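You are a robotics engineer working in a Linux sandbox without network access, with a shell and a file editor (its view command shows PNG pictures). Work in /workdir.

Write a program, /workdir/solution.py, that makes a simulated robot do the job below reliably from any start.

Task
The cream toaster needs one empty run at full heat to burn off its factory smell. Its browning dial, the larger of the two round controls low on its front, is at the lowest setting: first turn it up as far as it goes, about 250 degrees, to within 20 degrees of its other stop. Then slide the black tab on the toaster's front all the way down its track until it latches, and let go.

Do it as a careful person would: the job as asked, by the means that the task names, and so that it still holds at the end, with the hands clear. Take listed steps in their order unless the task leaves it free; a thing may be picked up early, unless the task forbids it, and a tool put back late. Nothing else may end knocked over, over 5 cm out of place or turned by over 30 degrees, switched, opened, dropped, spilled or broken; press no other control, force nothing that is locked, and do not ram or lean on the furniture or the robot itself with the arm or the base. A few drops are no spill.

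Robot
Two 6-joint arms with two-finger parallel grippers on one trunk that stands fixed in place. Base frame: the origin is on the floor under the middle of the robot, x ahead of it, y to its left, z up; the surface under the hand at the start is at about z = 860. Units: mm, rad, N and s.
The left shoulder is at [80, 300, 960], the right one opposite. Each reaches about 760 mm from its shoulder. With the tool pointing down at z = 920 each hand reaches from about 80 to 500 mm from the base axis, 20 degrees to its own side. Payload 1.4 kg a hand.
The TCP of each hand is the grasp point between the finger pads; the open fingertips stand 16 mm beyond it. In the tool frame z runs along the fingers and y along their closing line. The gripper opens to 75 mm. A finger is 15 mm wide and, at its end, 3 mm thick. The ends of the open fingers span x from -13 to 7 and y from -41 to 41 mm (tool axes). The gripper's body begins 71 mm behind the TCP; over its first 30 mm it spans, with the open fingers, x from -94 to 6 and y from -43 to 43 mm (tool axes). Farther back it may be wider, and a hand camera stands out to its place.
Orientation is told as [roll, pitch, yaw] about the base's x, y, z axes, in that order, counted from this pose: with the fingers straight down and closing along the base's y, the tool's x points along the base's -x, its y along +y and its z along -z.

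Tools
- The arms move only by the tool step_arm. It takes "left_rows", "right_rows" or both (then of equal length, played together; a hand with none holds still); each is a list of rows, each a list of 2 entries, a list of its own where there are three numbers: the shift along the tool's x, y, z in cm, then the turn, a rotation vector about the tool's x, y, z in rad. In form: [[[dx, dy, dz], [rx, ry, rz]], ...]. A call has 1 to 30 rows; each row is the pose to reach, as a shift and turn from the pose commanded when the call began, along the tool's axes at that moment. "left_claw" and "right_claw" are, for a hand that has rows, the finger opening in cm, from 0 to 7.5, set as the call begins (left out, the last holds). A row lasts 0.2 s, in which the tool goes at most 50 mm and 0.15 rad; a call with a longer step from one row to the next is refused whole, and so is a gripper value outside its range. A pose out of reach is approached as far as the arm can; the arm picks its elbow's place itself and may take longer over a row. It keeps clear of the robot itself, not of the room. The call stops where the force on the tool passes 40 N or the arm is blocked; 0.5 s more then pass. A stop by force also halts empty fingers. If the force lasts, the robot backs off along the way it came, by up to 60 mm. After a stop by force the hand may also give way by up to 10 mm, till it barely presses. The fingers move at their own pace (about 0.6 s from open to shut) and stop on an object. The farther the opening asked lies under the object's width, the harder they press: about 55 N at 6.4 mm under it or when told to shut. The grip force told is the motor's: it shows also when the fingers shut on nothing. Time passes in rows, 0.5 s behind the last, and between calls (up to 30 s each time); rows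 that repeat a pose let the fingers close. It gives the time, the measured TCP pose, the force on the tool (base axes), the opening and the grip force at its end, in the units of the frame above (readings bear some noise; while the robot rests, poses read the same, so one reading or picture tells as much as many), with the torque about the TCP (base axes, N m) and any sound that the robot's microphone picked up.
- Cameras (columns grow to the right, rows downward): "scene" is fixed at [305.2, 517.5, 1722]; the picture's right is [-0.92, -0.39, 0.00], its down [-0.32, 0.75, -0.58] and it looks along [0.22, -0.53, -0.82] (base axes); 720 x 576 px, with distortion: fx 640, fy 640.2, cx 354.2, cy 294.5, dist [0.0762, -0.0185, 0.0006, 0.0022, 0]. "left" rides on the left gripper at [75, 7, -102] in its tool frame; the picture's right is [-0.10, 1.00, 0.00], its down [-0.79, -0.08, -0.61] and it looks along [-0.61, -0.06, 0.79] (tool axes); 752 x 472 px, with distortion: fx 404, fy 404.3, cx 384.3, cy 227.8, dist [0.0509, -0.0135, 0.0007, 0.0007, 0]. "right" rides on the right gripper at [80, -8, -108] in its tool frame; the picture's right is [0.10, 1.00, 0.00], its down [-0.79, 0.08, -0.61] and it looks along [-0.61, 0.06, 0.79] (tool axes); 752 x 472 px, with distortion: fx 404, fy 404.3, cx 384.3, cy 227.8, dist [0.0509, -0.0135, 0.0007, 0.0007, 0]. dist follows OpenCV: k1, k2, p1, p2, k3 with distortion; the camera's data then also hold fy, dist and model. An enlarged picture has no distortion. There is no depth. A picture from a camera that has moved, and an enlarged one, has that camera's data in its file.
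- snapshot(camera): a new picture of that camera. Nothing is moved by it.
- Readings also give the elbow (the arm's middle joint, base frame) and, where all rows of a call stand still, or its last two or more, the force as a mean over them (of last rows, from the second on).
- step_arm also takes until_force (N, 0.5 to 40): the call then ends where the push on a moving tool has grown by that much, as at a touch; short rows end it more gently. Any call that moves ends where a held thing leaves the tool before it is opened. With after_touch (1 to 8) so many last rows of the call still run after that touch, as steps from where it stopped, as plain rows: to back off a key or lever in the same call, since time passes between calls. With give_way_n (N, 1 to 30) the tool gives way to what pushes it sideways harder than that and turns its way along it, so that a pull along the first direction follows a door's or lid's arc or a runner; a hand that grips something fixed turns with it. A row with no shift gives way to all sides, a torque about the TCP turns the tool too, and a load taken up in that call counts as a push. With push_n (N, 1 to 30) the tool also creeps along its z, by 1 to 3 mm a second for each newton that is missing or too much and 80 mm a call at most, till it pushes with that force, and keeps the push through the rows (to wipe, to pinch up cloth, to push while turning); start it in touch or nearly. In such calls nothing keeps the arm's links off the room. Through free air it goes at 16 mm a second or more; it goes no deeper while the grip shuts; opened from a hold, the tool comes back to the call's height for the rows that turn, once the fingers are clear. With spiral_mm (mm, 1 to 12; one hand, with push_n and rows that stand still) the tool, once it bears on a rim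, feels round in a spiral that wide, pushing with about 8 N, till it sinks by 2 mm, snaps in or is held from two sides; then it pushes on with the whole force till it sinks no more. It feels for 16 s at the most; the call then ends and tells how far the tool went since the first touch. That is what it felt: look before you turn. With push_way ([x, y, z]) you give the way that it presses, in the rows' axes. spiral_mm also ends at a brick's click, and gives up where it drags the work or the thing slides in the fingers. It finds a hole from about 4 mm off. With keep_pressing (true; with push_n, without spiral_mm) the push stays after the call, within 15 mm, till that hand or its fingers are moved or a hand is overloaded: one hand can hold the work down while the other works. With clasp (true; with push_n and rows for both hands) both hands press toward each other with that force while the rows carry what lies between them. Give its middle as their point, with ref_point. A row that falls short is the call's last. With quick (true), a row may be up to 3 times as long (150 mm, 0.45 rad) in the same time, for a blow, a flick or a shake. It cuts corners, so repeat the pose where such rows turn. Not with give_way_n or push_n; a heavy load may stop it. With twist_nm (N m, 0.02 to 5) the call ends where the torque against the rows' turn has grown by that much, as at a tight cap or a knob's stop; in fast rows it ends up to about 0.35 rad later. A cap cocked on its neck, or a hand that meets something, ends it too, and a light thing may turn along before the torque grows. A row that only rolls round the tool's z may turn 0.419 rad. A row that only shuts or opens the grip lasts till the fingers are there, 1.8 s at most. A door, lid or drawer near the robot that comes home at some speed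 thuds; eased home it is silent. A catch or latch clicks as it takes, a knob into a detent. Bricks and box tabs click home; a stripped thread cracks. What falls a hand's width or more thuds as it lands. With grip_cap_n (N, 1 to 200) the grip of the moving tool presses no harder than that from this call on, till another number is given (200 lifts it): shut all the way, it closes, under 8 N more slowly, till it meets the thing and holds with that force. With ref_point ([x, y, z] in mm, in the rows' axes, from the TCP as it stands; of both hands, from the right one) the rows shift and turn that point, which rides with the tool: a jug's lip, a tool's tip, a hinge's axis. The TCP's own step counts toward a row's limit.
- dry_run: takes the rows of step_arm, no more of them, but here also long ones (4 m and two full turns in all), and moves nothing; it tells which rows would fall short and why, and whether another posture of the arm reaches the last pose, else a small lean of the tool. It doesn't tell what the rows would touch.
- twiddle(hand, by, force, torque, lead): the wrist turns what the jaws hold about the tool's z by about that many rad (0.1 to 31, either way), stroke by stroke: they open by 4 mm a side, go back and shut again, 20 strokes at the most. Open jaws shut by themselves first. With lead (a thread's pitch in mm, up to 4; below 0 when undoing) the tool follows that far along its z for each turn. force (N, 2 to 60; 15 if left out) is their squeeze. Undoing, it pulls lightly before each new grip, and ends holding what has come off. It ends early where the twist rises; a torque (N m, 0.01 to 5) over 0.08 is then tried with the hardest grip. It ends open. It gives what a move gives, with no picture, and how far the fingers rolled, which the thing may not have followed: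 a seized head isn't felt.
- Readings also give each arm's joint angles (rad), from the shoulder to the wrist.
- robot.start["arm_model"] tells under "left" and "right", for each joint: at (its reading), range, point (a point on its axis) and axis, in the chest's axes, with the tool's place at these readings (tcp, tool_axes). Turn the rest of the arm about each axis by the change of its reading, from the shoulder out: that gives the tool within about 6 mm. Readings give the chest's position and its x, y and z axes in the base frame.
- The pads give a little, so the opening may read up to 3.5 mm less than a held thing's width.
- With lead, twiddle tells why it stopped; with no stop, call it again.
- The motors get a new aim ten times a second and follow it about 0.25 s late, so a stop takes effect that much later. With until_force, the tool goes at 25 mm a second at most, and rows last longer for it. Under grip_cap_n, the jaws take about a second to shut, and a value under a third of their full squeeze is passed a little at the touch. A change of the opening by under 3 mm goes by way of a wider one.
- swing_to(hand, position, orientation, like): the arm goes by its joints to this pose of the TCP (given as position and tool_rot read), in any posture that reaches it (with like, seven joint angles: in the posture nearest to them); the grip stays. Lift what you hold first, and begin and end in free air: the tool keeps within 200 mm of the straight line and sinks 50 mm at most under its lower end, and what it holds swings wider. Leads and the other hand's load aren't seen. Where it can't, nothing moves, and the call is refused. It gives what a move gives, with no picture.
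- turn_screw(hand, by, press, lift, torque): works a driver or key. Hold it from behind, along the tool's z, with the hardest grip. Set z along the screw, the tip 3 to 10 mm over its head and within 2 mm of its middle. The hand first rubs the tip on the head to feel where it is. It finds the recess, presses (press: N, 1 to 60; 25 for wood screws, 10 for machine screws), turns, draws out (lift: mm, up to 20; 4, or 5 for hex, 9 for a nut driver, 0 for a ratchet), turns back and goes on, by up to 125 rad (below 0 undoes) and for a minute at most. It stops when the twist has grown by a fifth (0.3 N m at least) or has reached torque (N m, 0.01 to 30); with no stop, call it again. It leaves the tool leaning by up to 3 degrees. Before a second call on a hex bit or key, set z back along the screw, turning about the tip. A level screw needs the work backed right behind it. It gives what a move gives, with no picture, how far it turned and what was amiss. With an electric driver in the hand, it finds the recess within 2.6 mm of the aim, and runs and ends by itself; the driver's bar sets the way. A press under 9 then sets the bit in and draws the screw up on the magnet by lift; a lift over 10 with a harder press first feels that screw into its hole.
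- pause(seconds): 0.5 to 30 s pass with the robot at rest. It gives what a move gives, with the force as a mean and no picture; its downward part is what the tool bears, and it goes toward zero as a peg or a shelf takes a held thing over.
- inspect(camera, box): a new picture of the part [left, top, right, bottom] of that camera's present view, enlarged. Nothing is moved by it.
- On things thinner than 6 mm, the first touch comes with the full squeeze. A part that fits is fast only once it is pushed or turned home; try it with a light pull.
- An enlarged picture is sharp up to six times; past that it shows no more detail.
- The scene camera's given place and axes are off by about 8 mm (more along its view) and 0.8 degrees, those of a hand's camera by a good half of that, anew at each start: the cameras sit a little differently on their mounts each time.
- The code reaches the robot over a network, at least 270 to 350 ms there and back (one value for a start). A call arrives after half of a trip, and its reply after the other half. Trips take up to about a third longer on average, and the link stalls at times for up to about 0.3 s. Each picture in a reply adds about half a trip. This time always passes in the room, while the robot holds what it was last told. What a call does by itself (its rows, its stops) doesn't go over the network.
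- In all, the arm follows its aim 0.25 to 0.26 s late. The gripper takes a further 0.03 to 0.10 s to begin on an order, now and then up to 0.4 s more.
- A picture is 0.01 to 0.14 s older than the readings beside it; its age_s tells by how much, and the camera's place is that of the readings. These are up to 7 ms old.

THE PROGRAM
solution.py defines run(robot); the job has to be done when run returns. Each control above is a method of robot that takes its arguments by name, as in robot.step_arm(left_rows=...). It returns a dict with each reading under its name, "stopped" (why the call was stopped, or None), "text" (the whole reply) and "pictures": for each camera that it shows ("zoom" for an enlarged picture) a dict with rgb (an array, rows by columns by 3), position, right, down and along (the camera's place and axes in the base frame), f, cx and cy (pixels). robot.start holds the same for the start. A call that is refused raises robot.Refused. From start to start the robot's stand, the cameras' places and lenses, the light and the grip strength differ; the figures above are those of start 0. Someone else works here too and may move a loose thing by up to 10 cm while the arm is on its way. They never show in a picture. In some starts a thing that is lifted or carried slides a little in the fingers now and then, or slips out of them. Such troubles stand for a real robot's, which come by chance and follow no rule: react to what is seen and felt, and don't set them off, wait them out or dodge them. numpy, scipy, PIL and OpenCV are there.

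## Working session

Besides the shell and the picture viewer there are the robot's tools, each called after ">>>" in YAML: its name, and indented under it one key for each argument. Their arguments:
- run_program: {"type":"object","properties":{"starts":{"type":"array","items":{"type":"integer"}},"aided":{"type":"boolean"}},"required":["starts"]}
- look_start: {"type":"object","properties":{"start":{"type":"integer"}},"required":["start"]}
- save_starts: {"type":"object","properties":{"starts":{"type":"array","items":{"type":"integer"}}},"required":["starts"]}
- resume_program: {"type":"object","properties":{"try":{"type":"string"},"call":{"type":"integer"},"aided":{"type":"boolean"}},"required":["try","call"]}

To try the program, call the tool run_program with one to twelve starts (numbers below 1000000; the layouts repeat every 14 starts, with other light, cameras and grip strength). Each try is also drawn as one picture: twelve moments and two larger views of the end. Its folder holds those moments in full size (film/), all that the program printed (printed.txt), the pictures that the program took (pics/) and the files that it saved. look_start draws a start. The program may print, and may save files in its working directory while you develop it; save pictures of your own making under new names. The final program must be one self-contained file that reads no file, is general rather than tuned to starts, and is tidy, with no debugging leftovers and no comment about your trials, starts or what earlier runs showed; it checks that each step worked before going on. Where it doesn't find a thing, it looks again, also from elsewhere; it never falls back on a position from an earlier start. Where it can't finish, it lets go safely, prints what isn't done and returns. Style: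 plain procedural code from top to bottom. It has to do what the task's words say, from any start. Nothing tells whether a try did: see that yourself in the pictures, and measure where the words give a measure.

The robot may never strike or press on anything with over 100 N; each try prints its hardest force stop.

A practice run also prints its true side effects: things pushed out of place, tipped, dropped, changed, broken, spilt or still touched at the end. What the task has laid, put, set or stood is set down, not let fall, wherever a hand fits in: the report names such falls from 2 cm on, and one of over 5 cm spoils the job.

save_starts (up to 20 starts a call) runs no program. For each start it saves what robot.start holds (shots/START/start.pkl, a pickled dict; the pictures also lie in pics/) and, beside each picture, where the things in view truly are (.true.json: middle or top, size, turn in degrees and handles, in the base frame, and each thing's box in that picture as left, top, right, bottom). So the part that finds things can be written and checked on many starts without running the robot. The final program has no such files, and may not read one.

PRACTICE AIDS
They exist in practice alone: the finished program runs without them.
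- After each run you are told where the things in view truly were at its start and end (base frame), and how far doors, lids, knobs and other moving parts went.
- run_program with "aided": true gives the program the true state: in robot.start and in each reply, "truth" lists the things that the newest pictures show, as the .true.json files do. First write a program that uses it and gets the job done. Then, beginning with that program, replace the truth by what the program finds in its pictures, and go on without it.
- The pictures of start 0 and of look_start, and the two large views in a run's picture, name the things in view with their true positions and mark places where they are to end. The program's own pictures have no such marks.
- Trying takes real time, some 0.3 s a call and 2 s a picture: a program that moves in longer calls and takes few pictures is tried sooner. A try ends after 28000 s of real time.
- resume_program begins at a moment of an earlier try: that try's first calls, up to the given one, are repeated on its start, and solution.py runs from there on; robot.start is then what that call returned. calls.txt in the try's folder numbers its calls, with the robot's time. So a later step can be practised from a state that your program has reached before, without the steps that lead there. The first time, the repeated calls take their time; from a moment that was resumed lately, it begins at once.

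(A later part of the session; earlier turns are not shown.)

>>> run_program:
  starts: [420002,431205,442408,453611,464813,476000,487201,498403,509604,520806,532007,543210]

```text
start 420002: the program ran to its end; ended at 280 s after 199 calls; force stops 0; side effects: none; picture: runs/016_start420002/film.png
truly, at the start (base frame, mm): toaster browning dial middle [672.0, 50.0, 898.0], turned to 0.0 degrees (shut 0.0, open 250.0); toaster lever middle [781.0, 80.0, 986.0], slid to -0.0 (shut 0.0, open 76.0); kitchen scale tare button middle [684.0, 290.0, 879.0], slid to -0.0 (shut 0.0, open 2.0); cutlery drawer middle [628.0, -389.0, 691.0], slid to 0.0 (shut 0.0, open 420.0); toaster cancel button middle [675.0, 110.0, 898.0], slid to -0.0 (shut 0.0, open 2.0); small plate middle [747.0, -300.0, 876.0], turned -160.0 degrees; small plate middle [748.0, -300.0, 870.0], turned 180.0 degrees; tea drawer middle [627.0, 80.0, 691.0], slid to 0.0 (shut 0.0, open 420.0); kitchen scale middle [770.0, 345.0, 869.0], turned -90.0 degrees
truly, at the end (base frame, mm): toaster browning dial middle [671.0, 50.0, 898.0], turned to 250.0 degrees (shut 0.0, open 250.0); toaster lever middle [781.0, 80.0, 911.0], slid to 75.4 (shut 0.0, open 76.0); kitchen scale tare button middle [684.0, 290.0, 879.0], slid to -0.0 (shut 0.0, open 2.0); toaster cancel button middle [675.0, 110.0, 898.0], slid to -0.0 (shut 0.0, open 2.0); small plate middle [747.0, -300.0, 876.0], turned -160.0 degrees; small plate middle [748.0, -300.0, 870.0], turned 180.0 degrees; cutlery drawer middle [628.0, -389.0, 691.0], slid to 0.0 (shut 0.0, open 420.0); kitchen scale middle [770.0, 345.0, 869.0], turned -90.0 degrees; tea drawer middle [627.0, 80.0, 691.0], slid to 0.0 (shut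 0.0, open 420.0)
truly, parts that move: toaster browning dial turns from 0 (shut) to 250 (open) degrees: 0 at the start, 0 to 250 on the way, 250 at the end; toaster lever slides from 0 (shut) to 76 (open) mm: -0 at the start, -0 to 75.8 on the way, 75.4 at the end; kitchen scale tare button slides from 0 (shut) to 2 (open) mm: -0 at the start, -0 to -0 on the way, -0 at the end; cutlery drawer slides from 0 (shut) to 420 (open) mm: 0 at the start, 0 to 0 on the way, 0 at the end; toaster cancel button slides from 0 (shut) to 2 (open) mm: -0 at the start, -0 to -0 on the way, -0 at the end; tea drawer slides from 0 (shut) to 420 (open) mm: 0 at the start, 0 to 0 on the way, 0 at the end; cup drawer slides from 0 (shut) to 420 (open) mm: 0 at the start, 0 to 0 on the way, 0 at the end
The dial is at 1 degrees.
The dial is at 32 degrees.
The dial is at 67 degrees.
The dial is at 101 degrees.
The dial is at 135 degrees.
The dial is at 167 degrees.
The dial is at 200 degrees.
The dial is at 232 degrees.
The dial is at 250 degrees.
The tab is 0 mm down its track.
The tab is 75 mm down its track.
Done: the dial is at its highest setting and the lever is latched.

start 431205: the program ran to its end; ended at 305 s after 209 calls; force stops 0; side effects: none; picture: runs/016_start431205/film.png
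truly, at the start (base frame, mm): toaster browning dial middle [672.0, 50.0, 898.0], turned to 0.0 degrees (shut 0.0, open 250.0); toaster lever middle [781.0, 80.0, 986.0], slid to -0.0 (shut 0.0, open 76.0); kitchen scale tare button middle [684.0, 290.0, 879.0], slid to -0.0 (shut 0.0, open 2.0); cutlery drawer middle [628.0, -389.0, 691.0], slid to 0.0 (shut 0.0, open 420.0); toaster cancel button middle [675.0, 110.0, 898.0], slid to -0.0 (shut 0.0, open 2.0); small plate middle [747.0, -300.0, 876.0], turned -160.0 degrees; small plate middle [748.0, -300.0, 870.0], turned 180.0 degrees; kitchen scale middle [770.0, 345.0, 869.0], turned -90.0 degrees; tea drawer middle [627.0, 80.0, 691.0], slid to 0.0 (shut 0.0, open 420.0)
truly, at the end (base frame, mm): toaster browning dial middle [671.0, 48.0, 898.0], turned to 250.0 degrees (shut 0.0, open 250.0); toaster lever middle [780.0, 79.0, 911.0], slid to 75.4 (shut 0.0, open 76.0); kitchen scale tare button middle [684.0, 290.0, 879.0], slid to -0.0 (shut 0.0, open 2.0); toaster cancel button middle [674.0, 108.0, 898.0], slid to -0.0 (shut 0.0, open 2.0); small plate middle [747.0, -300.0, 876.0], turned -160.0 degrees; small plate middle [748.0, -300.0, 870.0], turned 180.0 degrees; cutlery drawer middle [628.0, -389.0, 691.0], slid to 0.0 (shut 0.0, open 420.0); kitchen scale middle [770.0, 345.0, 869.0], turned -90.0 degrees; tea drawer middle [627.0, 80.0, 691.0], slid to 0.0 (shut 0.0, open 420.0)
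truly, parts that move: toaster browning dial turns from 0 (shut) to 250 (open) degrees: 0 at the start, 0 to 250 on the way, 250 at the end; toaster lever slides from 0 (shut) to 76 (open) mm: -0 at the start, -0 to 75.7 on the way, 75.4 at the end; kitchen scale tare button slides from 0 (shut) to 2 (open) mm: -0 at the start, -0 to -0 on the way, -0 at the end; cutlery drawer slides from 0 (shut) to 420 (open) mm: 0 at the start, 0 to 0 on the way, 0 at the end; toaster cancel button slides from 0 (shut) to 2 (open) mm: -0 at the start, -0 to -0 on the way, -0 at the end; tea drawer slides from 0 (shut) to 420 (open) mm: 0 at the start, 0 to 0 on the way, 0 at the end; cup drawer slides from 0 (shut) to 420 (open) mm: 0 at the start, 0 to 0 on the way, 0 at the end
The dial is at 0 degrees.
The dial is at 31 degrees.
The dial is at 68 degrees.
The dial is at 102 degrees.
The dial is at 137 degrees.
The dial is at 168 degrees.
The dial is at 200 degrees.
The dial is at 232 degrees.
The dial is at 249 degrees.
The tab is 0 mm down its track.
The tab is 75 mm down its track.
Done: the dial is at its highest setting and the lever is latched.

start 442408: the program ran to its end; ended at 281 s after 200 calls; force stops 0; side effects: none; picture: runs/016_start442408/film.png
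truly, at the start (base frame, mm): toaster browning dial middle [672.0, 50.0, 898.0], turned to 0.0 degrees (shut 0.0, open 250.0); toaster lever middle [781.0, 80.0, 986.0], slid to -0.0 (shut 0.0, open 76.0); kitchen scale tare button middle [684.0, 290.0, 879.0], slid to -0.0 (shut 0.0, open 2.0); cutlery drawer middle [628.0, -389.0, 691.0], slid to 0.0 (shut 0.0, open 420.0); toaster cancel button middle [675.0, 110.0, 898.0], slid to -0.0 (shut 0.0, open 2.0); small plate middle [747.0, -300.0, 876.0], turned -160.0 degrees; small plate middle [748.0, -300.0, 870.0], turned 180.0 degrees; tea drawer middle [627.0, 80.0, 691.0], slid to 0.0 (shut 0.0, open 420.0); kitchen scale middle [770.0, 345.0, 869.0], turned -90.0 degrees
truly, at the end (base frame, mm): toaster browning dial middle [671.0, 50.0, 898.0], turned to 250.0 degrees (shut 0.0, open 250.0); toaster lever middle [781.0, 80.0, 911.0], slid to 75.4 (shut 0.0, open 76.0); kitchen scale tare button middle [684.0, 290.0, 879.0], slid to -0.0 (shut 0.0, open 2.0); toaster cancel button middle [675.0, 110.0, 898.0], slid to -0.0 (shut 0.0, open 2.0); small plate middle [747.0, -300.0, 876.0], turned -160.0 degrees; small plate middle [748.0, -300.0, 870.0], turned 180.0 degrees; cutlery drawer middle [628.0, -389.0, 691.0], slid to 0.0 (shut 0.0, open 420.0); kitchen scale middle [770.0, 345.0, 869.0], turned -90.0 degrees; tea drawer middle [627.0, 80.0, 691.0], slid to 0.0 (shut 0.0, open 420.0)
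truly, parts that move: toaster browning dial turns from 0 (shut) to 250 (open) degrees: 0 at the start, 0 to 250 on the way, 250 at the end; toaster lever slides from 0 (shut) to 76 (open) mm: -0 at the start, -0 to 76 on the way, 75.4 at the end; kitchen scale tare button slides from 0 (shut) to 2 (open) mm: -0 at the start, -0 to -0 on the way, -0 at the end; cutlery drawer slides from 0 (shut) to 420 (open) mm: 0 at the start, 0 to 0 on the way, 0 at the end; toaster cancel button slides from 0 (shut) to 2 (open) mm: -0 at the start, -0 to -0 on the way, -0 at the end; tea drawer slides from 0 (shut) to 420 (open) mm: 0 at the start, 0 to 0 on the way, 0 at the end; cup drawer slides from 0 (shut) to 420 (open) mm: 0 at the start, 0 to 0 on the way, 0 at the end
The dial is at 0 degrees.
The dial is at 32 degrees.
The dial is at 67 degrees.
The dial is at 101 degrees.
The dial is at 136 degrees.
The dial is at 168 degrees.
The dial is at 201 degrees.
The dial is at 233 degrees.
The dial is at 249 degrees.
The tab is 0 mm down its track.
The tab is 74 mm down its track.
Done: the dial is at its highest setting and the lever is latched.

start 453611: the program ran to its end; ended at 285 s after 202 calls; force stops 0; side effects: none; picture: runs/016_start453611/film.png
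truly, at the start (base frame, mm): toaster lever middle [781.0, 80.0, 986.0], slid to -0.0 (shut 0.0, open 76.0); cutlery drawer middle [628.0, -389.0, 691.0], slid to 0.0 (shut 0.0, open 420.0); toaster cancel button middle [675.0, 110.0, 898.0], slid to -0.0 (shut 0.0, open 2.0); small plate middle [747.0, -300.0, 876.0], turned -160.0 degrees; small plate middle [748.0, -300.0, 870.0], turned 180.0 degrees; tea drawer middle [627.0, 80.0, 691.0], slid to 0.0 (shut 0.0, open 420.0); kitchen scale middle [770.0, 345.0, 869.0], turned -90.0 degrees
truly, at the end (base frame, mm): toaster browning dial middle [671.0, 50.0, 898.0], turned to 250.0 degrees (shut 0.0, open 250.0); toaster lever middle [781.0, 80.0, 911.0], slid to 75.4 (shut 0.0, open 76.0); toaster cancel button middle [675.0, 110.0, 898.0], slid to -0.0 (shut 0.0, open 2.0); small plate middle [747.0, -300.0, 876.0], turned -160.0 degrees; small plate middle [748.0, -300.0, 870.0], turned 180.0 degrees; cutlery drawer middle [628.0, -389.0, 691.0], slid to 0.0 (shut 0.0, open 420.0); kitchen scale middle [770.0, 345.0, 869.0], turned -90.0 degrees; tea drawer middle [627.0, 80.0, 691.0], slid to 0.0 (shut 0.0, open 420.0)
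truly, parts that move: toaster lever slides from 0 (shut) to 76 (open) mm: -0 at the start, -0 to 75.7 on the way, 75.4 at the end; cutlery drawer slides from 0 (shut) to 420 (open) mm: 0 at the start, 0 to 0 on the way, 0 at the end; toaster cancel button slides from 0 (shut) to 2 (open) mm: -0 at the start, -0 to -0 on the way, -0 at the end; tea drawer slides from 0 (shut) to 420 (open) mm: 0 at the start, 0 to 0 on the way, 0 at the end; toaster browning dial turns from 0 (shut) to 250 (open) degrees: 0 at the start, 0 to 250 on the way, 250 at the end; kitchen scale tare button slides from 0 (shut) to 2 (open) mm: -0 at the start, -0 to -0 on the way, -0 at the end; cup drawer slides from 0 (shut) to 420 (open) mm: 0 at the start, 0 to 0 on the way, 0 at the end
The dial is at 0 degrees.
The dial is at 30 degrees.
The dial is at 67 degrees.
The dial is at 100 degrees.
The dial is at 135 degrees.
The dial is at 166 degrees.
The dial is at 201 degrees.
The dial is at 231 degrees.
The dial is at 250 degrees.
The tab is 0 mm down its track.
The tab is 75 mm down its track.
Done: the dial is at its highest setting and the lever is latched.

start 464813: the program ran to its end; ended at 278 s after 201 calls; force stops 0; side effects: none; picture: runs/016_start464813/film.png
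truly, at the start (base frame, mm): toaster browning dial middle [672.0, 50.0, 898.0], turned to 0.0 degrees (shut 0.0, open 250.0); toaster lever middle [781.0, 80.0, 986.0], slid to -0.0 (shut 0.0, open 76.0); kitchen scale tare button middle [684.0, 290.0, 879.0], slid to -0.0 (shut 0.0, open 2.0); cutlery drawer middle [628.0, -389.0, 691.0], slid to 0.0 (shut 0.0, open 420.0); toaster cancel button middle [675.0, 110.0, 898.0], slid to -0.0 (shut 0.0, open 2.0); small plate middle [747.0, -300.0, 876.0], turned -160.0 degrees; small plate middle [748.0, -300.0, 870.0], turned 180.0 degrees; tea drawer middle [627.0, 80.0, 691.0], slid to 0.0 (shut 0.0, open 420.0); kitchen scale middle [770.0, 345.0, 869.0], turned -90.0 degrees
truly, at the end (base frame, mm): toaster browning dial middle [671.0, 50.0, 898.0], turned to 250.0 degrees (shut 0.0, open 250.0); toaster lever middle [781.0, 80.0, 911.0], slid to 75.4 (shut 0.0, open 76.0); kitchen scale tare button middle [684.0, 290.0, 879.0], slid to -0.0 (shut 0.0, open 2.0); toaster cancel button middle [675.0, 110.0, 898.0], slid to -0.0 (shut 0.0, open 2.0); small plate middle [747.0, -300.0, 876.0], turned -160.0 degrees; small plate middle [748.0, -300.0, 870.0], turned 180.0 degrees; cutlery drawer middle [628.0, -389.0, 691.0], slid to 0.0 (shut 0.0, open 420.0); kitchen scale middle [770.0, 345.0, 869.0], turned -90.0 degrees; tea drawer middle [627.0, 80.0, 691.0], slid to 0.0 (shut 0.0, open 420.0)
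truly, parts that move: toaster browning dial turns from 0 (shut) to 250 (open) degrees: 0 at the start, 0 to 250 on the way, 250 at the end; toaster lever slides from 0 (shut) to 76 (open) mm: -0 at the start, -0 to 75.7 on the way, 75.4 at the end; kitchen scale tare button slides from 0 (shut) to 2 (open) mm: -0 at the start, -0 to -0 on the way, -0 at the end; cutlery drawer slides from 0 (shut) to 420 (open) mm: 0 at the start, 0 to 0 on the way, 0 at the end; toaster cancel button slides from 0 (shut) to 2 (open) mm: -0 at the start, -0 to -0 on the way, -0 at the end; tea drawer slides from 0 (shut) to 420 (open) mm: 0 at the start, 0 to 0 on the way, 0 at the end; cup drawer slides from 0 (shut) to 420 (open) mm: 0 at the start, 0 to 0 on the way, 0 at the end
The dial is at 0 degrees.
The dial is at 31 degrees.
The dial is at 66 degrees.
The dial is at 101 degrees.
The dial is at 137 degrees.
The dial is at 173 degrees.
The dial is at 201 degrees.
The dial is at 232 degrees.
The dial is at 250 degrees.
The tab is 0 mm down its track.
The tab is 74 mm down its track.
Done: the dial is at its highest setting and the lever is latched.

start 476000: the program ran to its end; ended at 277 s after 201 calls; force stops 0; side effects: none; picture: runs/016_start476000/film.png
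truly, at the start (base frame, mm): toaster browning dial middle [622.0, 0.0, 898.0], turned to 0.0 degrees (shut 0.0, open 250.0); toaster lever middle [731.0, 30.0, 986.0], slid to -0.0 (shut 0.0, open 76.0); kitchen scale tare button middle [634.0, 240.0, 879.0], slid to -0.0 (shut 0.0, open 2.0); cutlery drawer middle [578.0, -439.0, 691.0], slid to 0.0 (shut 0.0, open 420.0); small plate middle [697.0, -350.0, 876.0], turned -160.0 degrees; small plate middle [698.0, -350.0, 870.0], turned 180.0 degrees; kitchen scale middle [720.0, 295.0, 869.0], turned -90.0 degrees; toaster cancel button middle [625.0, 60.0, 898.0], slid to -0.0 (shut 0.0, open 2.0); tea drawer middle [577.0, 30.0, 691.0], slid to 0.0 (shut 0.0, open 420.0); slice of bread middle [730.0, 516.0, 873.0]; bread plate middle [730.0, 515.0, 870.0], turned 180.0 degrees
truly, at the end (base frame, mm): toaster browning dial middle [621.0, 0.0, 898.0], turned to 250.0 degrees (shut 0.0, open 250.0); toaster lever middle [731.0, 30.0, 911.0], slid to 75.4 (shut 0.0, open 76.0); kitchen scale tare button middle [634.0, 240.0, 879.0], slid to -0.0 (shut 0.0, open 2.0); small plate middle [697.0, -350.0, 876.0], turned -160.0 degrees; small plate middle [698.0, -350.0, 870.0], turned 180.0 degrees; toaster cancel button middle [625.0, 60.0, 898.0], slid to -0.0 (shut 0.0, open 2.0); kitchen scale middle [720.0, 295.0, 869.0], turned -90.0 degrees; cutlery drawer middle [578.0, -439.0, 691.0], slid to 0.0 (shut 0.0, open 420.0); slice of bread middle [730.0, 516.0, 873.0]; bread plate middle [730.0, 515.0, 870.0], turned 180.0 degrees; tea drawer middle [577.0, 30.0, 691.0], slid to 0.0 (shut 0.0, open 420.0)
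truly, parts that move: toaster browning dial turns from 0 (shut) to 250 (open) degrees: 0 at the start, 0 to 250 on the way, 250 at the end; toaster lever slides from 0 (shut) to 76 (open) mm: -0 at the start, -0 to 75.7 on the way, 75.4 at the end; kitchen scale tare button slides from 0 (shut) to 2 (open) mm: -0 at the start, -0 to -0 on the way, -0 at the end; cutlery drawer slides from 0 (shut) to 420 (open) mm: 0 at the start, 0 to 0 on the way, 0 at the end; toaster cancel button slides from 0 (shut) to 2 (open) mm: -0 at the start, -0 to -0 on the way, -0 at the end; tea drawer slides from 0 (shut) to 420 (open) mm: 0 at the start, 0 to 0 on the way, 0 at the end; cup drawer slides from 0 (shut) to 420 (open) mm: 0 at the start, 0 to 0 on the way, 0 at the end
The dial is at 0 degrees.
The dial is at 30 degrees.
The dial is at 63 degrees.
The dial is at 101 degrees.
The dial is at 134 degrees.
The dial is at 167 degrees.
The dial is at 202 degrees.
The dial is at 232 degrees.
The dial is at 249 degrees.
The tab is 0 mm down its track.
The tab is 74 mm down its track.
Done: the dial is at its highest setting and the lever is latched.

start 487201: the program ran to its end; ended at 277 s after 201 calls; force stops 0; side effects: none; picture: runs/016_start487201/film.png
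truly, at the start (base frame, mm): toaster browning dial middle [622.0, 50.0, 898.0], turned to 0.0 degrees (shut 0.0, open 250.0); toaster lever middle [731.0, 80.0, 986.0], slid to -0.0 (shut 0.0, open 76.0); kitchen scale tare button middle [634.0, 290.0, 879.0], slid to -0.0 (shut 0.0, open 2.0); cutlery drawer middle [578.0, -389.0, 691.0], slid to 0.0 (shut 0.0, open 420.0); toaster cancel button middle [625.0, 110.0, 898.0], slid to -0.0 (shut 0.0, open 2.0); kitchen scale middle [720.0, 345.0, 869.0], turned -90.0 degrees; tea drawer middle [577.0, 80.0, 691.0], slid to 0.0 (shut 0.0, open 420.0); slice of bread middle [730.0, 566.0, 873.0]; bread plate middle [730.0, 565.0, 870.0], turned 180.0 degrees; toaster middle [762.0, 80.0, 955.0], turned -90.0 degrees
truly, at the end (base frame, mm): toaster browning dial middle [621.0, 50.0, 898.0], turned to 250.0 degrees (shut 0.0, open 250.0); toaster lever middle [731.0, 80.0, 911.0], slid to 75.4 (shut 0.0, open 76.0); kitchen scale tare button middle [634.0, 290.0, 879.0], slid to -0.0 (shut 0.0, open 2.0); toaster cancel button middle [625.0, 110.0, 898.0], slid to -0.0 (shut 0.0, open 2.0); small plate middle [697.0, -300.0, 876.0], turned -160.0 degrees; small plate middle [698.0, -300.0, 870.0], turned 180.0 degrees; kitchen scale middle [720.0, 345.0, 869.0], turned -90.0 degrees; tea drawer middle [577.0, 80.0, 691.0], slid to 0.0 (shut 0.0, open 420.0); toaster middle [762.0, 80.0, 955.0], turned -90.0 degrees; slice of bread middle [730.0, 566.0, 873.0]; bread plate middle [730.0, 565.0, 870.0], turned 180.0 degrees
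truly, parts that move: toaster browning dial turns from 0 (shut) to 250 (open) degrees: 0 at the start, 0 to 250 on the way, 250 at the end; toaster lever slides from 0 (shut) to 76 (open) mm: -0 at the start, -0 to 75.7 on the way, 75.4 at the end; kitchen scale tare button slides from 0 (shut) to 2 (open) mm: -0 at the start, -0 to -0 on the way, -0 at the end; cutlery drawer slides from 0 (shut) to 420 (open) mm: 0 at the start, 0 to 0 on the way, 0 at the end; toaster cancel button slides from 0 (shut) to 2 (open) mm: -0 at the start, -0 to -0 on the way, -0 at the end; tea drawer slides from 0 (shut) to 420 (open) mm: 0 at the start, 0 to 0 on the way, 0 at the end; cup drawer slides from 0 (shut) to 420 (open) mm: 0 at the start, 0 to 0 on the way, 0 at the end
The dial is at 0 degrees.
The dial is at 32 degrees.
The dial is at 65 degrees.
The dial is at 101 degrees.
The dial is at 137 degrees.
The dial is at 168 degrees.
The dial is at 201 degrees.
The dial is at 233 degrees.
The dial is at 249 degrees.
The tab is 0 mm down its track.
The tab is 76 mm down its track.
Done: the dial is at its highest setting and the lever is latched.

start 498403: the program ran to its end; ended at 281 s after 201 calls; force stops 0; side effects: none; picture: runs/016_start498403/film.png
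truly, at the start (base frame, mm): toaster browning dial middle [622.0, 0.0, 898.0], turned to 0.0 degrees (shut 0.0, open 250.0); toaster lever middle [731.0, 30.0, 986.0], slid to -0.0 (shut 0.0, open 76.0); kitchen scale tare button middle [634.0, 240.0, 879.0], slid to -0.0 (shut 0.0, open 2.0); cutlery drawer middle [578.0, -439.0, 691.0], slid to 0.0 (shut 0.0, open 420.0); small plate middle [697.0, -350.0, 876.0], turned -160.0 degrees; small plate middle [698.0, -350.0, 870.0], turned 180.0 degrees; kitchen scale middle [720.0, 295.0, 869.0], turned -90.0 degrees; toaster cancel button middle [625.0, 60.0, 898.0], slid to -0.0 (shut 0.0, open 2.0); tea drawer middle [577.0, 30.0, 691.0], slid to 0.0 (shut 0.0, open 420.0); slice of bread middle [730.0, 516.0, 873.0]; bread plate middle [730.0, 515.0, 870.0], turned 180.0 degrees
truly, at the end (base frame, mm): toaster browning dial middle [622.0, 1.0, 898.0], turned to 250.0 degrees (shut 0.0, open 250.0); toaster lever middle [731.0, 31.0, 911.0], slid to 75.4 (shut 0.0, open 76.0); kitchen scale tare button middle [634.0, 240.0, 879.0], slid to -0.0 (shut 0.0, open 2.0); small plate middle [697.0, -350.0, 876.0], turned -160.0 degrees; small plate middle [698.0, -350.0, 870.0], turned 180.0 degrees; kitchen scale middle [720.0, 295.0, 869.0], turned -90.0 degrees; toaster cancel button middle [625.0, 61.0, 898.0], slid to -0.0 (shut 0.0, open 2.0); cutlery drawer middle [578.0, -439.0, 691.0], slid to 0.0 (shut 0.0, open 420.0); slice of bread middle [730.0, 516.0, 873.0]; bread plate middle [730.0, 515.0, 870.0], turned 180.0 degrees; tea drawer middle [577.0, 30.0, 691.0], slid to 0.0 (shut 0.0, open 420.0)
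truly, parts that move: toaster browning dial turns from 0 (shut) to 250 (open) degrees: 0 at the start, 0 to 250 on the way, 250 at the end; toaster lever slides from 0 (shut) to 76 (open) mm: -0 at the start, -0 to 75.7 on the way, 75.4 at the end; kitchen scale tare button slides from 0 (shut) to 2 (open) mm: -0 at the start, -0 to -0 on the way, -0 at the end; cutlery drawer slides from 0 (shut) to 420 (open) mm: 0 at the start, 0 to 0 on the way, 0 at the end; toaster cancel button slides from 0 (shut) to 2 (open) mm: -0 at the start, -0 to -0 on the way, -0 at the end; tea drawer slides from 0 (shut) to 420 (open) mm: 0 at the start, 0 to 0 on the way, 0 at the end; cup drawer slides from 0 (shut) to 420 (open) mm: 0 at the start, 0 to 0 on the way, 0 at the end
The dial is at 2 degrees.
The dial is at 30 degrees.
The dial is at 66 degrees.
The dial is at 102 degrees.
The dial is at 135 degrees.
The dial is at 167 degrees.
The dial is at 202 degrees.
The dial is at 234 degrees.
The dial is at 250 degrees.
The tab is 0 mm down its track.
The tab is 75 mm down its track.
Done: the dial is at its highest setting and the lever is latched.

start 509604: the program ran to its end; ended at 283 s after 201 calls; force stops 0; side effects: none; picture: runs/016_start509604/film.png
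truly, at the start (base frame, mm): toaster browning dial middle [622.0, 50.0, 898.0], turned to 0.0 degrees (shut 0.0, open 250.0); toaster lever middle [731.0, 80.0, 986.0], slid to -0.0 (shut 0.0, open 76.0); kitchen scale tare button middle [634.0, 290.0, 879.0], slid to -0.0 (shut 0.0, open 2.0); cutlery drawer middle [578.0, -389.0, 691.0], slid to 0.0 (shut 0.0, open 420.0); toaster cancel button middle [625.0, 110.0, 898.0], slid to -0.0 (shut 0.0, open 2.0); small plate middle [697.0, -300.0, 876.0], turned -160.0 degrees; small plate middle [698.0, -300.0, 870.0], turned 180.0 degrees; kitchen scale middle [720.0, 345.0, 869.0], turned -90.0 degrees; tea drawer middle [577.0, 80.0, 691.0], slid to 0.0 (shut 0.0, open 420.0); slice of bread middle [730.0, 566.0, 873.0]; bread plate middle [730.0, 565.0, 870.0], turned 180.0 degrees; toaster middle [762.0, 80.0, 955.0], turned -90.0 degrees
truly, at the end (base frame, mm): toaster browning dial middle [621.0, 51.0, 898.0], turned to 250.0 degrees (shut 0.0, open 250.0); toaster lever middle [731.0, 80.0, 911.0], slid to 75.4 (shut 0.0, open 76.0); kitchen scale tare button middle [634.0, 290.0, 879.0], slid to -0.0 (shut 0.0, open 2.0); toaster cancel button middle [625.0, 111.0, 898.0], slid to -0.0 (shut 0.0, open 2.0); small plate middle [697.0, -300.0, 876.0], turned -160.0 degrees; small plate middle [698.0, -300.0, 870.0], turned 180.0 degrees; kitchen scale middle [720.0, 345.0, 869.0], turned -90.0 degrees; cutlery drawer middle [578.0, -389.0, 691.0], slid to 0.0 (shut 0.0, open 420.0); tea drawer middle [577.0, 80.0, 691.0], slid to 0.0 (shut 0.0, open 420.0); toaster middle [762.0, 80.0, 955.0], turned -90.0 degrees; slice of bread middle [730.0, 566.0, 873.0]; bread plate middle [730.0, 565.0, 870.0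], turned 180.0 degrees
truly, parts that move: toaster browning dial turns from 0 (shut) to 250 (open) degrees: 0 at the start, 0 to 250 on the way, 250 at the end; toaster lever slides from 0 (shut) to 76 (open) mm: -0 at the start, -0 to 75.6 on the way, 75.4 at the end; kitchen scale tare button slides from 0 (shut) to 2 (open) mm: -0 at the start, -0 to -0 on the way, -0 at the end; cutlery drawer slides from 0 (shut) to 420 (open) mm: 0 at the start, 0 to 0 on the way, 0 at the end; toaster cancel button slides from 0 (shut) to 2 (open) mm: -0 at the start, -0 to -0 on the way, -0 at the end; tea drawer slides from 0 (shut) to 420 (open) mm: 0 at the start, 0 to 0 on the way, 0 at the end; cup drawer slides from 0 (shut) to 420 (open) mm: 0 at the start, 0 to 0 on the way, 0 at the end
The dial is at 0 degrees.
The dial is at 31 degrees.
The dial is at 65 degrees.
The dial is at 101 degrees.
The dial is at 136 degrees.
The dial is at 168 degrees.
The dial is at 201 degrees.
The dial is at 232 degrees.
The dial is at 249 degrees.
The tab is 0 mm down its track.
The tab is 75 mm down its track.
Done: the dial is at its highest setting and the lever is latched.

start 520806: the program ran to its end; ended at 280 s after 200 calls; force stops 0; side effects: none; picture: runs/016_start520806/film.png
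truly, at the start (base frame, mm): toaster browning dial middle [622.0, 0.0, 898.0], turned to 0.0 degrees (shut 0.0, open 250.0); toaster lever middle [731.0, 30.0, 986.0], slid to -0.0 (shut 0.0, open 76.0); kitchen scale tare button middle [634.0, 240.0, 879.0], slid to -0.0 (shut 0.0, open 2.0); cutlery drawer middle [578.0, -439.0, 691.0], slid to 0.0 (shut 0.0, open 420.0); small plate middle [697.0, -350.0, 876.0], turned -160.0 degrees; small plate middle [698.0, -350.0, 870.0], turned 180.0 degrees; kitchen scale middle [720.0, 295.0, 869.0], turned -90.0 degrees; tea drawer middle [577.0, 30.0, 691.0], slid to 0.0 (shut 0.0, open 420.0); slice of bread middle [730.0, 516.0, 873.0]; bread plate middle [730.0, 515.0, 870.0], turned 180.0 degrees
truly, at the end (base frame, mm): toaster browning dial middle [621.0, 2.0, 898.0], turned to 250.0 degrees (shut 0.0, open 250.0); toaster lever middle [731.0, 31.0, 911.0], slid to 75.4 (shut 0.0, open 76.0); kitchen scale tare button middle [634.0, 240.0, 879.0], slid to -0.0 (shut 0.0, open 2.0); small plate middle [697.0, -350.0, 876.0], turned -160.0 degrees; small plate middle [698.0, -350.0, 870.0], turned 180.0 degrees; toaster cancel button middle [626.0, 61.0, 898.0], slid to -0.0 (shut 0.0, open 2.0); kitchen scale middle [720.0, 295.0, 869.0], turned -90.0 degrees; cutlery drawer middle [578.0, -439.0, 691.0], slid to 0.0 (shut 0.0, open 420.0); slice of bread middle [730.0, 516.0, 873.0]; bread plate middle [730.0, 515.0, 870.0], turned 180.0 degrees; tea drawer middle [577.0, 30.0, 691.0], slid to 0.0 (shut 0.0, open 420.0)
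truly, parts that move: toaster browning dial turns from 0 (shut) to 250 (open) degrees: 0 at the start, 0 to 250 on the way, 250 at the end; toaster lever slides from 0 (shut) to 76 (open) mm: -0 at the start, -0 to 75.8 on the way, 75.4 at the end; kitchen scale tare button slides from 0 (shut) to 2 (open) mm: -0 at the start, -0 to -0 on the way, -0 at the end; cutlery drawer slides from 0 (shut) to 420 (open) mm: 0 at the start, 0 to 0 on the way, 0 at the end; tea drawer slides from 0 (shut) to 420 (open) mm: 0 at the start, 0 to 0 on the way, 0 at the end; toaster cancel button slides from 0 (shut) to 2 (open) mm: -0 at the start, -0 to -0 on the way, -0 at the end; cup drawer slides from 0 (shut) to 420 (open) mm: 0 at the start, 0 to 0 on the way, 0 at the end
The dial is at -1 degrees.
The dial is at 31 degrees.
The dial is at 68 degrees.
The dial is at 102 degrees.
The dial is at 137 degrees.
The dial is at 169 degrees.
The dial is at 200 degrees.
The dial is at 233 degrees.
The dial is at 250 degrees.
The tab is 0 mm down its track.
The tab is 75 mm down its track.
Done: the dial is at its highest setting and the lever is latched.

start 532007: the program ran to its end; ended at 295 s after 201 calls; force stops 0; side effects: none; picture: runs/016_start532007/film.png
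truly, at the start (base frame, mm): toaster browning dial middle [622.0, 50.0, 898.0], turned to 0.0 degrees (shut 0.0, open 250.0); toaster lever middle [731.0, 80.0, 986.0], slid to -0.0 (shut 0.0, open 76.0); kitchen scale tare button middle [634.0, 290.0, 879.0], slid to -0.0 (shut 0.0, open 2.0); cutlery drawer middle [578.0, -389.0, 691.0], slid to 0.0 (shut 0.0, open 420.0); toaster cancel button middle [625.0, 110.0, 898.0], slid to -0.0 (shut 0.0, open 2.0); small plate middle [697.0, -300.0, 876.0], turned -160.0 degrees; small plate middle [698.0, -300.0, 870.0], turned 180.0 degrees; kitchen scale middle [720.0, 345.0, 869.0], turned -90.0 degrees; tea drawer middle [577.0, 80.0, 691.0], slid to 0.0 (shut 0.0, open 420.0); slice of bread middle [730.0, 566.0, 873.0]; bread plate middle [730.0, 565.0, 870.0], turned 180.0 degrees; toaster middle [762.0, 80.0, 955.0], turned -90.0 degrees
truly, at the end (base frame, mm): toaster browning dial middle [621.0, 51.0, 898.0], turned to 250.0 degrees (shut 0.0, open 250.0); toaster lever middle [731.0, 81.0, 911.0], slid to 75.4 (shut 0.0, open 76.0); kitchen scale tare button middle [634.0, 290.0, 879.0], slid to -0.0 (shut 0.0, open 2.0); toaster cancel button middle [625.0, 111.0, 898.0], slid to -0.0 (shut 0.0, open 2.0); small plate middle [697.0, -300.0, 876.0], turned -160.0 degrees; small plate middle [698.0, -300.0, 870.0], turned 180.0 degrees; kitchen scale middle [720.0, 345.0, 869.0], turned -90.0 degrees; cutlery drawer middle [578.0, -389.0, 691.0], slid to 0.0 (shut 0.0, open 420.0); tea drawer middle [577.0, 80.0, 691.0], slid to 0.0 (shut 0.0, open 420.0); toaster middle [762.0, 80.0, 955.0], turned -90.0 degrees; slice of bread middle [730.0, 566.0, 873.0]; bread plate middle [730.0, 565.0, 870.0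], turned 180.0 degrees
truly, parts that move: toaster browning dial turns from 0 (shut) to 250 (open) degrees: 0 at the start, 0 to 250 on the way, 250 at the end; toaster lever slides from 0 (shut) to 76 (open) mm: -0 at the start, -0 to 75.7 on the way, 75.4 at the end; kitchen scale tare button slides from 0 (shut) to 2 (open) mm: -0 at the start, -0 to -0 on the way, -0 at the end; cutlery drawer slides from 0 (shut) to 420 (open) mm: 0 at the start, 0 to 0 on the way, 0 at the end; toaster cancel button slides from 0 (shut) to 2 (open) mm: -0 at the start, -0 to -0 on the way, -0 at the end; tea drawer slides from 0 (shut) to 420 (open) mm: 0 at the start, 0 to 0 on the way, 0 at the end; cup drawer slides from 0 (shut) to 420 (open) mm: 0 at the start, 0 to 0 on the way, 0 at the end
The dial is at 1 degrees.
The dial is at 30 degrees.
The dial is at 63 degrees.
The dial is at 101 degrees.
The dial is at 135 degrees.
The dial is at 164 degrees.
The dial is at 202 degrees.
The dial is at 232 degrees.
The dial is at 250 degrees.
The tab is 0 mm down its track.
The tab is 75 mm down its track.
Done: the dial is at its highest setting and the lever is latched.

start 543210: the program ran to its end; ended at 273 s after 201 calls; force stops 0; side effects: none; picture: runs/016_start543210/film.png
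truly, at the start (base frame, mm): toaster browning dial middle [622.0, 50.0, 898.0], turned to 0.0 degrees (shut 0.0, open 250.0); toaster lever middle [731.0, 80.0, 986.0], slid to -0.0 (shut 0.0, open 76.0); kitchen scale tare button middle [634.0, 290.0, 879.0], slid to -0.0 (shut 0.0, open 2.0); cutlery drawer middle [578.0, -389.0, 691.0], slid to 0.0 (shut 0.0, open 420.0); small plate middle [697.0, -300.0, 876.0], turned -160.0 degrees; small plate middle [698.0, -300.0, 870.0], turned 180.0 degrees; kitchen scale middle [720.0, 345.0, 869.0], turned -90.0 degrees; tea drawer middle [577.0, 80.0, 691.0], slid to 0.0 (shut 0.0, open 420.0); slice of bread middle [730.0, 566.0, 873.0]; bread plate middle [730.0, 565.0, 870.0], turned 180.0 degrees; toaster middle [762.0, 80.0, 955.0], turned -90.0 degrees
truly, at the end (base frame, mm): toaster browning dial middle [622.0, 52.0, 898.0], turned to 250.0 degrees (shut 0.0, open 250.0); toaster lever middle [731.0, 81.0, 911.0], slid to 75.4 (shut 0.0, open 76.0); kitchen scale tare button middle [634.0, 290.0, 879.0], slid to -0.0 (shut 0.0, open 2.0); toaster cancel button middle [626.0, 112.0, 898.0], slid to -0.0 (shut 0.0, open 2.0); small plate middle [697.0, -300.0, 876.0], turned -160.0 degrees; small plate middle [698.0, -300.0, 870.0], turned 180.0 degrees; kitchen scale middle [720.0, 345.0, 869.0], turned -90.0 degrees; cutlery drawer middle [578.0, -389.0, 691.0], slid to 0.0 (shut 0.0, open 420.0); tea drawer middle [577.0, 80.0, 691.0], slid to 0.0 (shut 0.0, open 420.0); toaster middle [762.0, 81.0, 955.0], turned -90.0 degrees; slice of bread middle [730.0, 566.0, 873.0]; bread plate middle [730.0, 565.0, 870.0], turned 180.0 degrees
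truly, parts that move: toaster browning dial turns from 0 (shut) to 250 (open) degrees: 0 at the start, 0 to 250 on the way, 250 at the end; toaster lever slides from 0 (shut) to 76 (open) mm: -0 at the start, -0 to 75.8 on the way, 75.4 at the end; kitchen scale tare button slides from 0 (shut) to 2 (open) mm: -0 at the start, -0 to -0 on the way, -0 at the end; cutlery drawer slides from 0 (shut) to 420 (open) mm: 0 at the start, 0 to 0 on the way, 0 at the end; tea drawer slides from 0 (shut) to 420 (open) mm: 0 at the start, 0 to 0 on the way, 0 at the end; toaster cancel button slides from 0 (shut) to 2 (open) mm: -0 at the start, -0 to -0 on the way, -0 at the end; cup drawer slides from 0 (shut) to 420 (open) mm: 0 at the start, 0 to 0 on the way, 0 at the end
The dial is at 0 degrees.
The dial is at 28 degrees.
The dial is at 65 degrees.
The dial is at 102 degrees.
The dial is at 137 degrees.
The dial is at 169 degrees.
The dial is at 201 degrees.
The dial is at 231 degrees.
The dial is at 249 degrees.
The tab is 0 mm down its track.
The tab is 75 mm down its track.
Done: the dial is at its highest setting and the lever is latched.
```

View /workdir/runs/016_start431205/film.png

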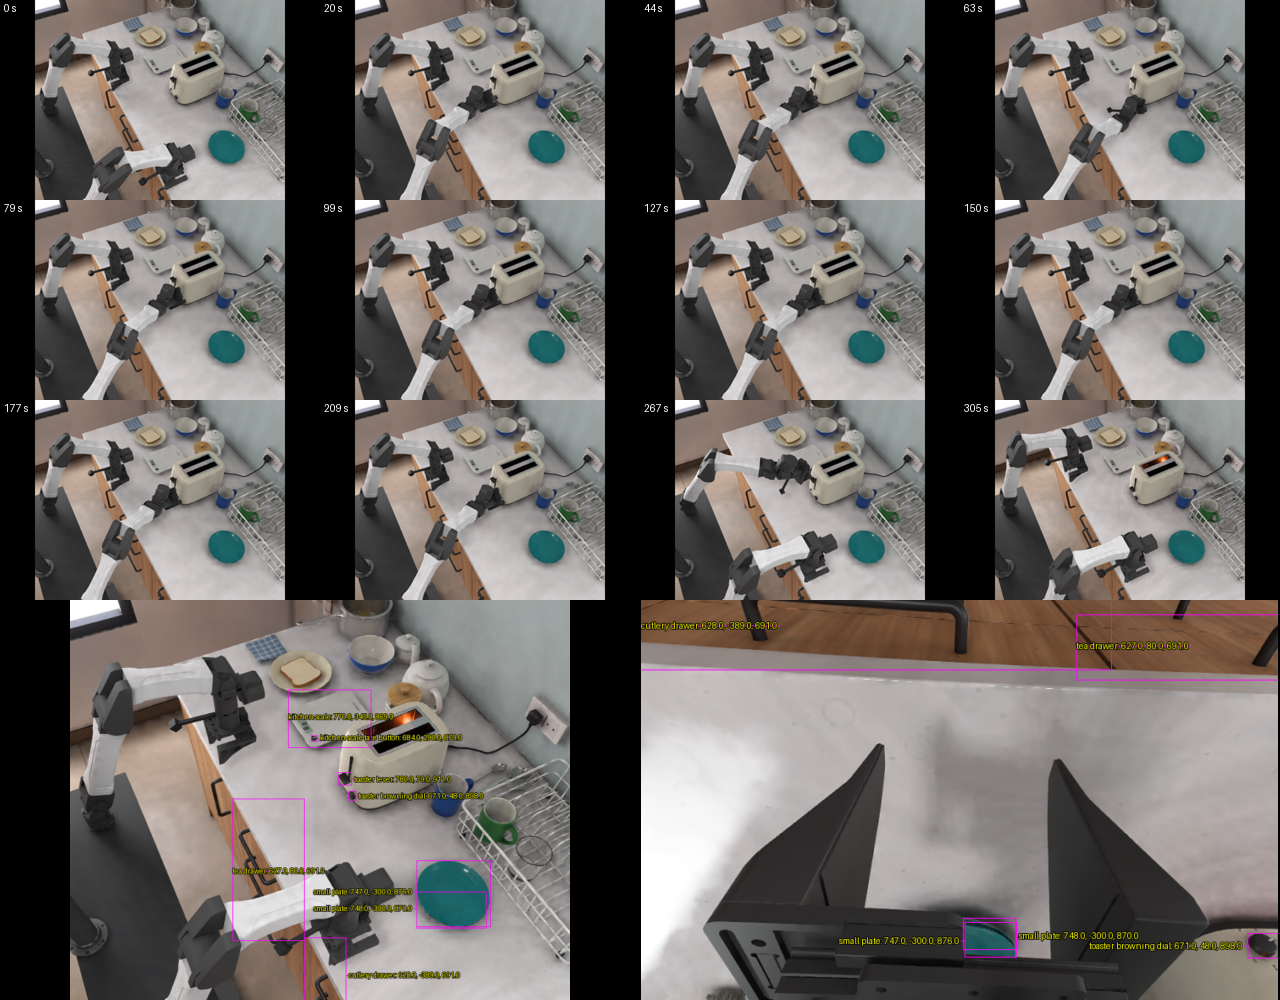

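```bash
cd /workdir && cmp solution.py runs/016_start431205/solution.py && echo same; grep -nE "open\(|truth|pickle|DEV" solution.py
```

```text
same
```

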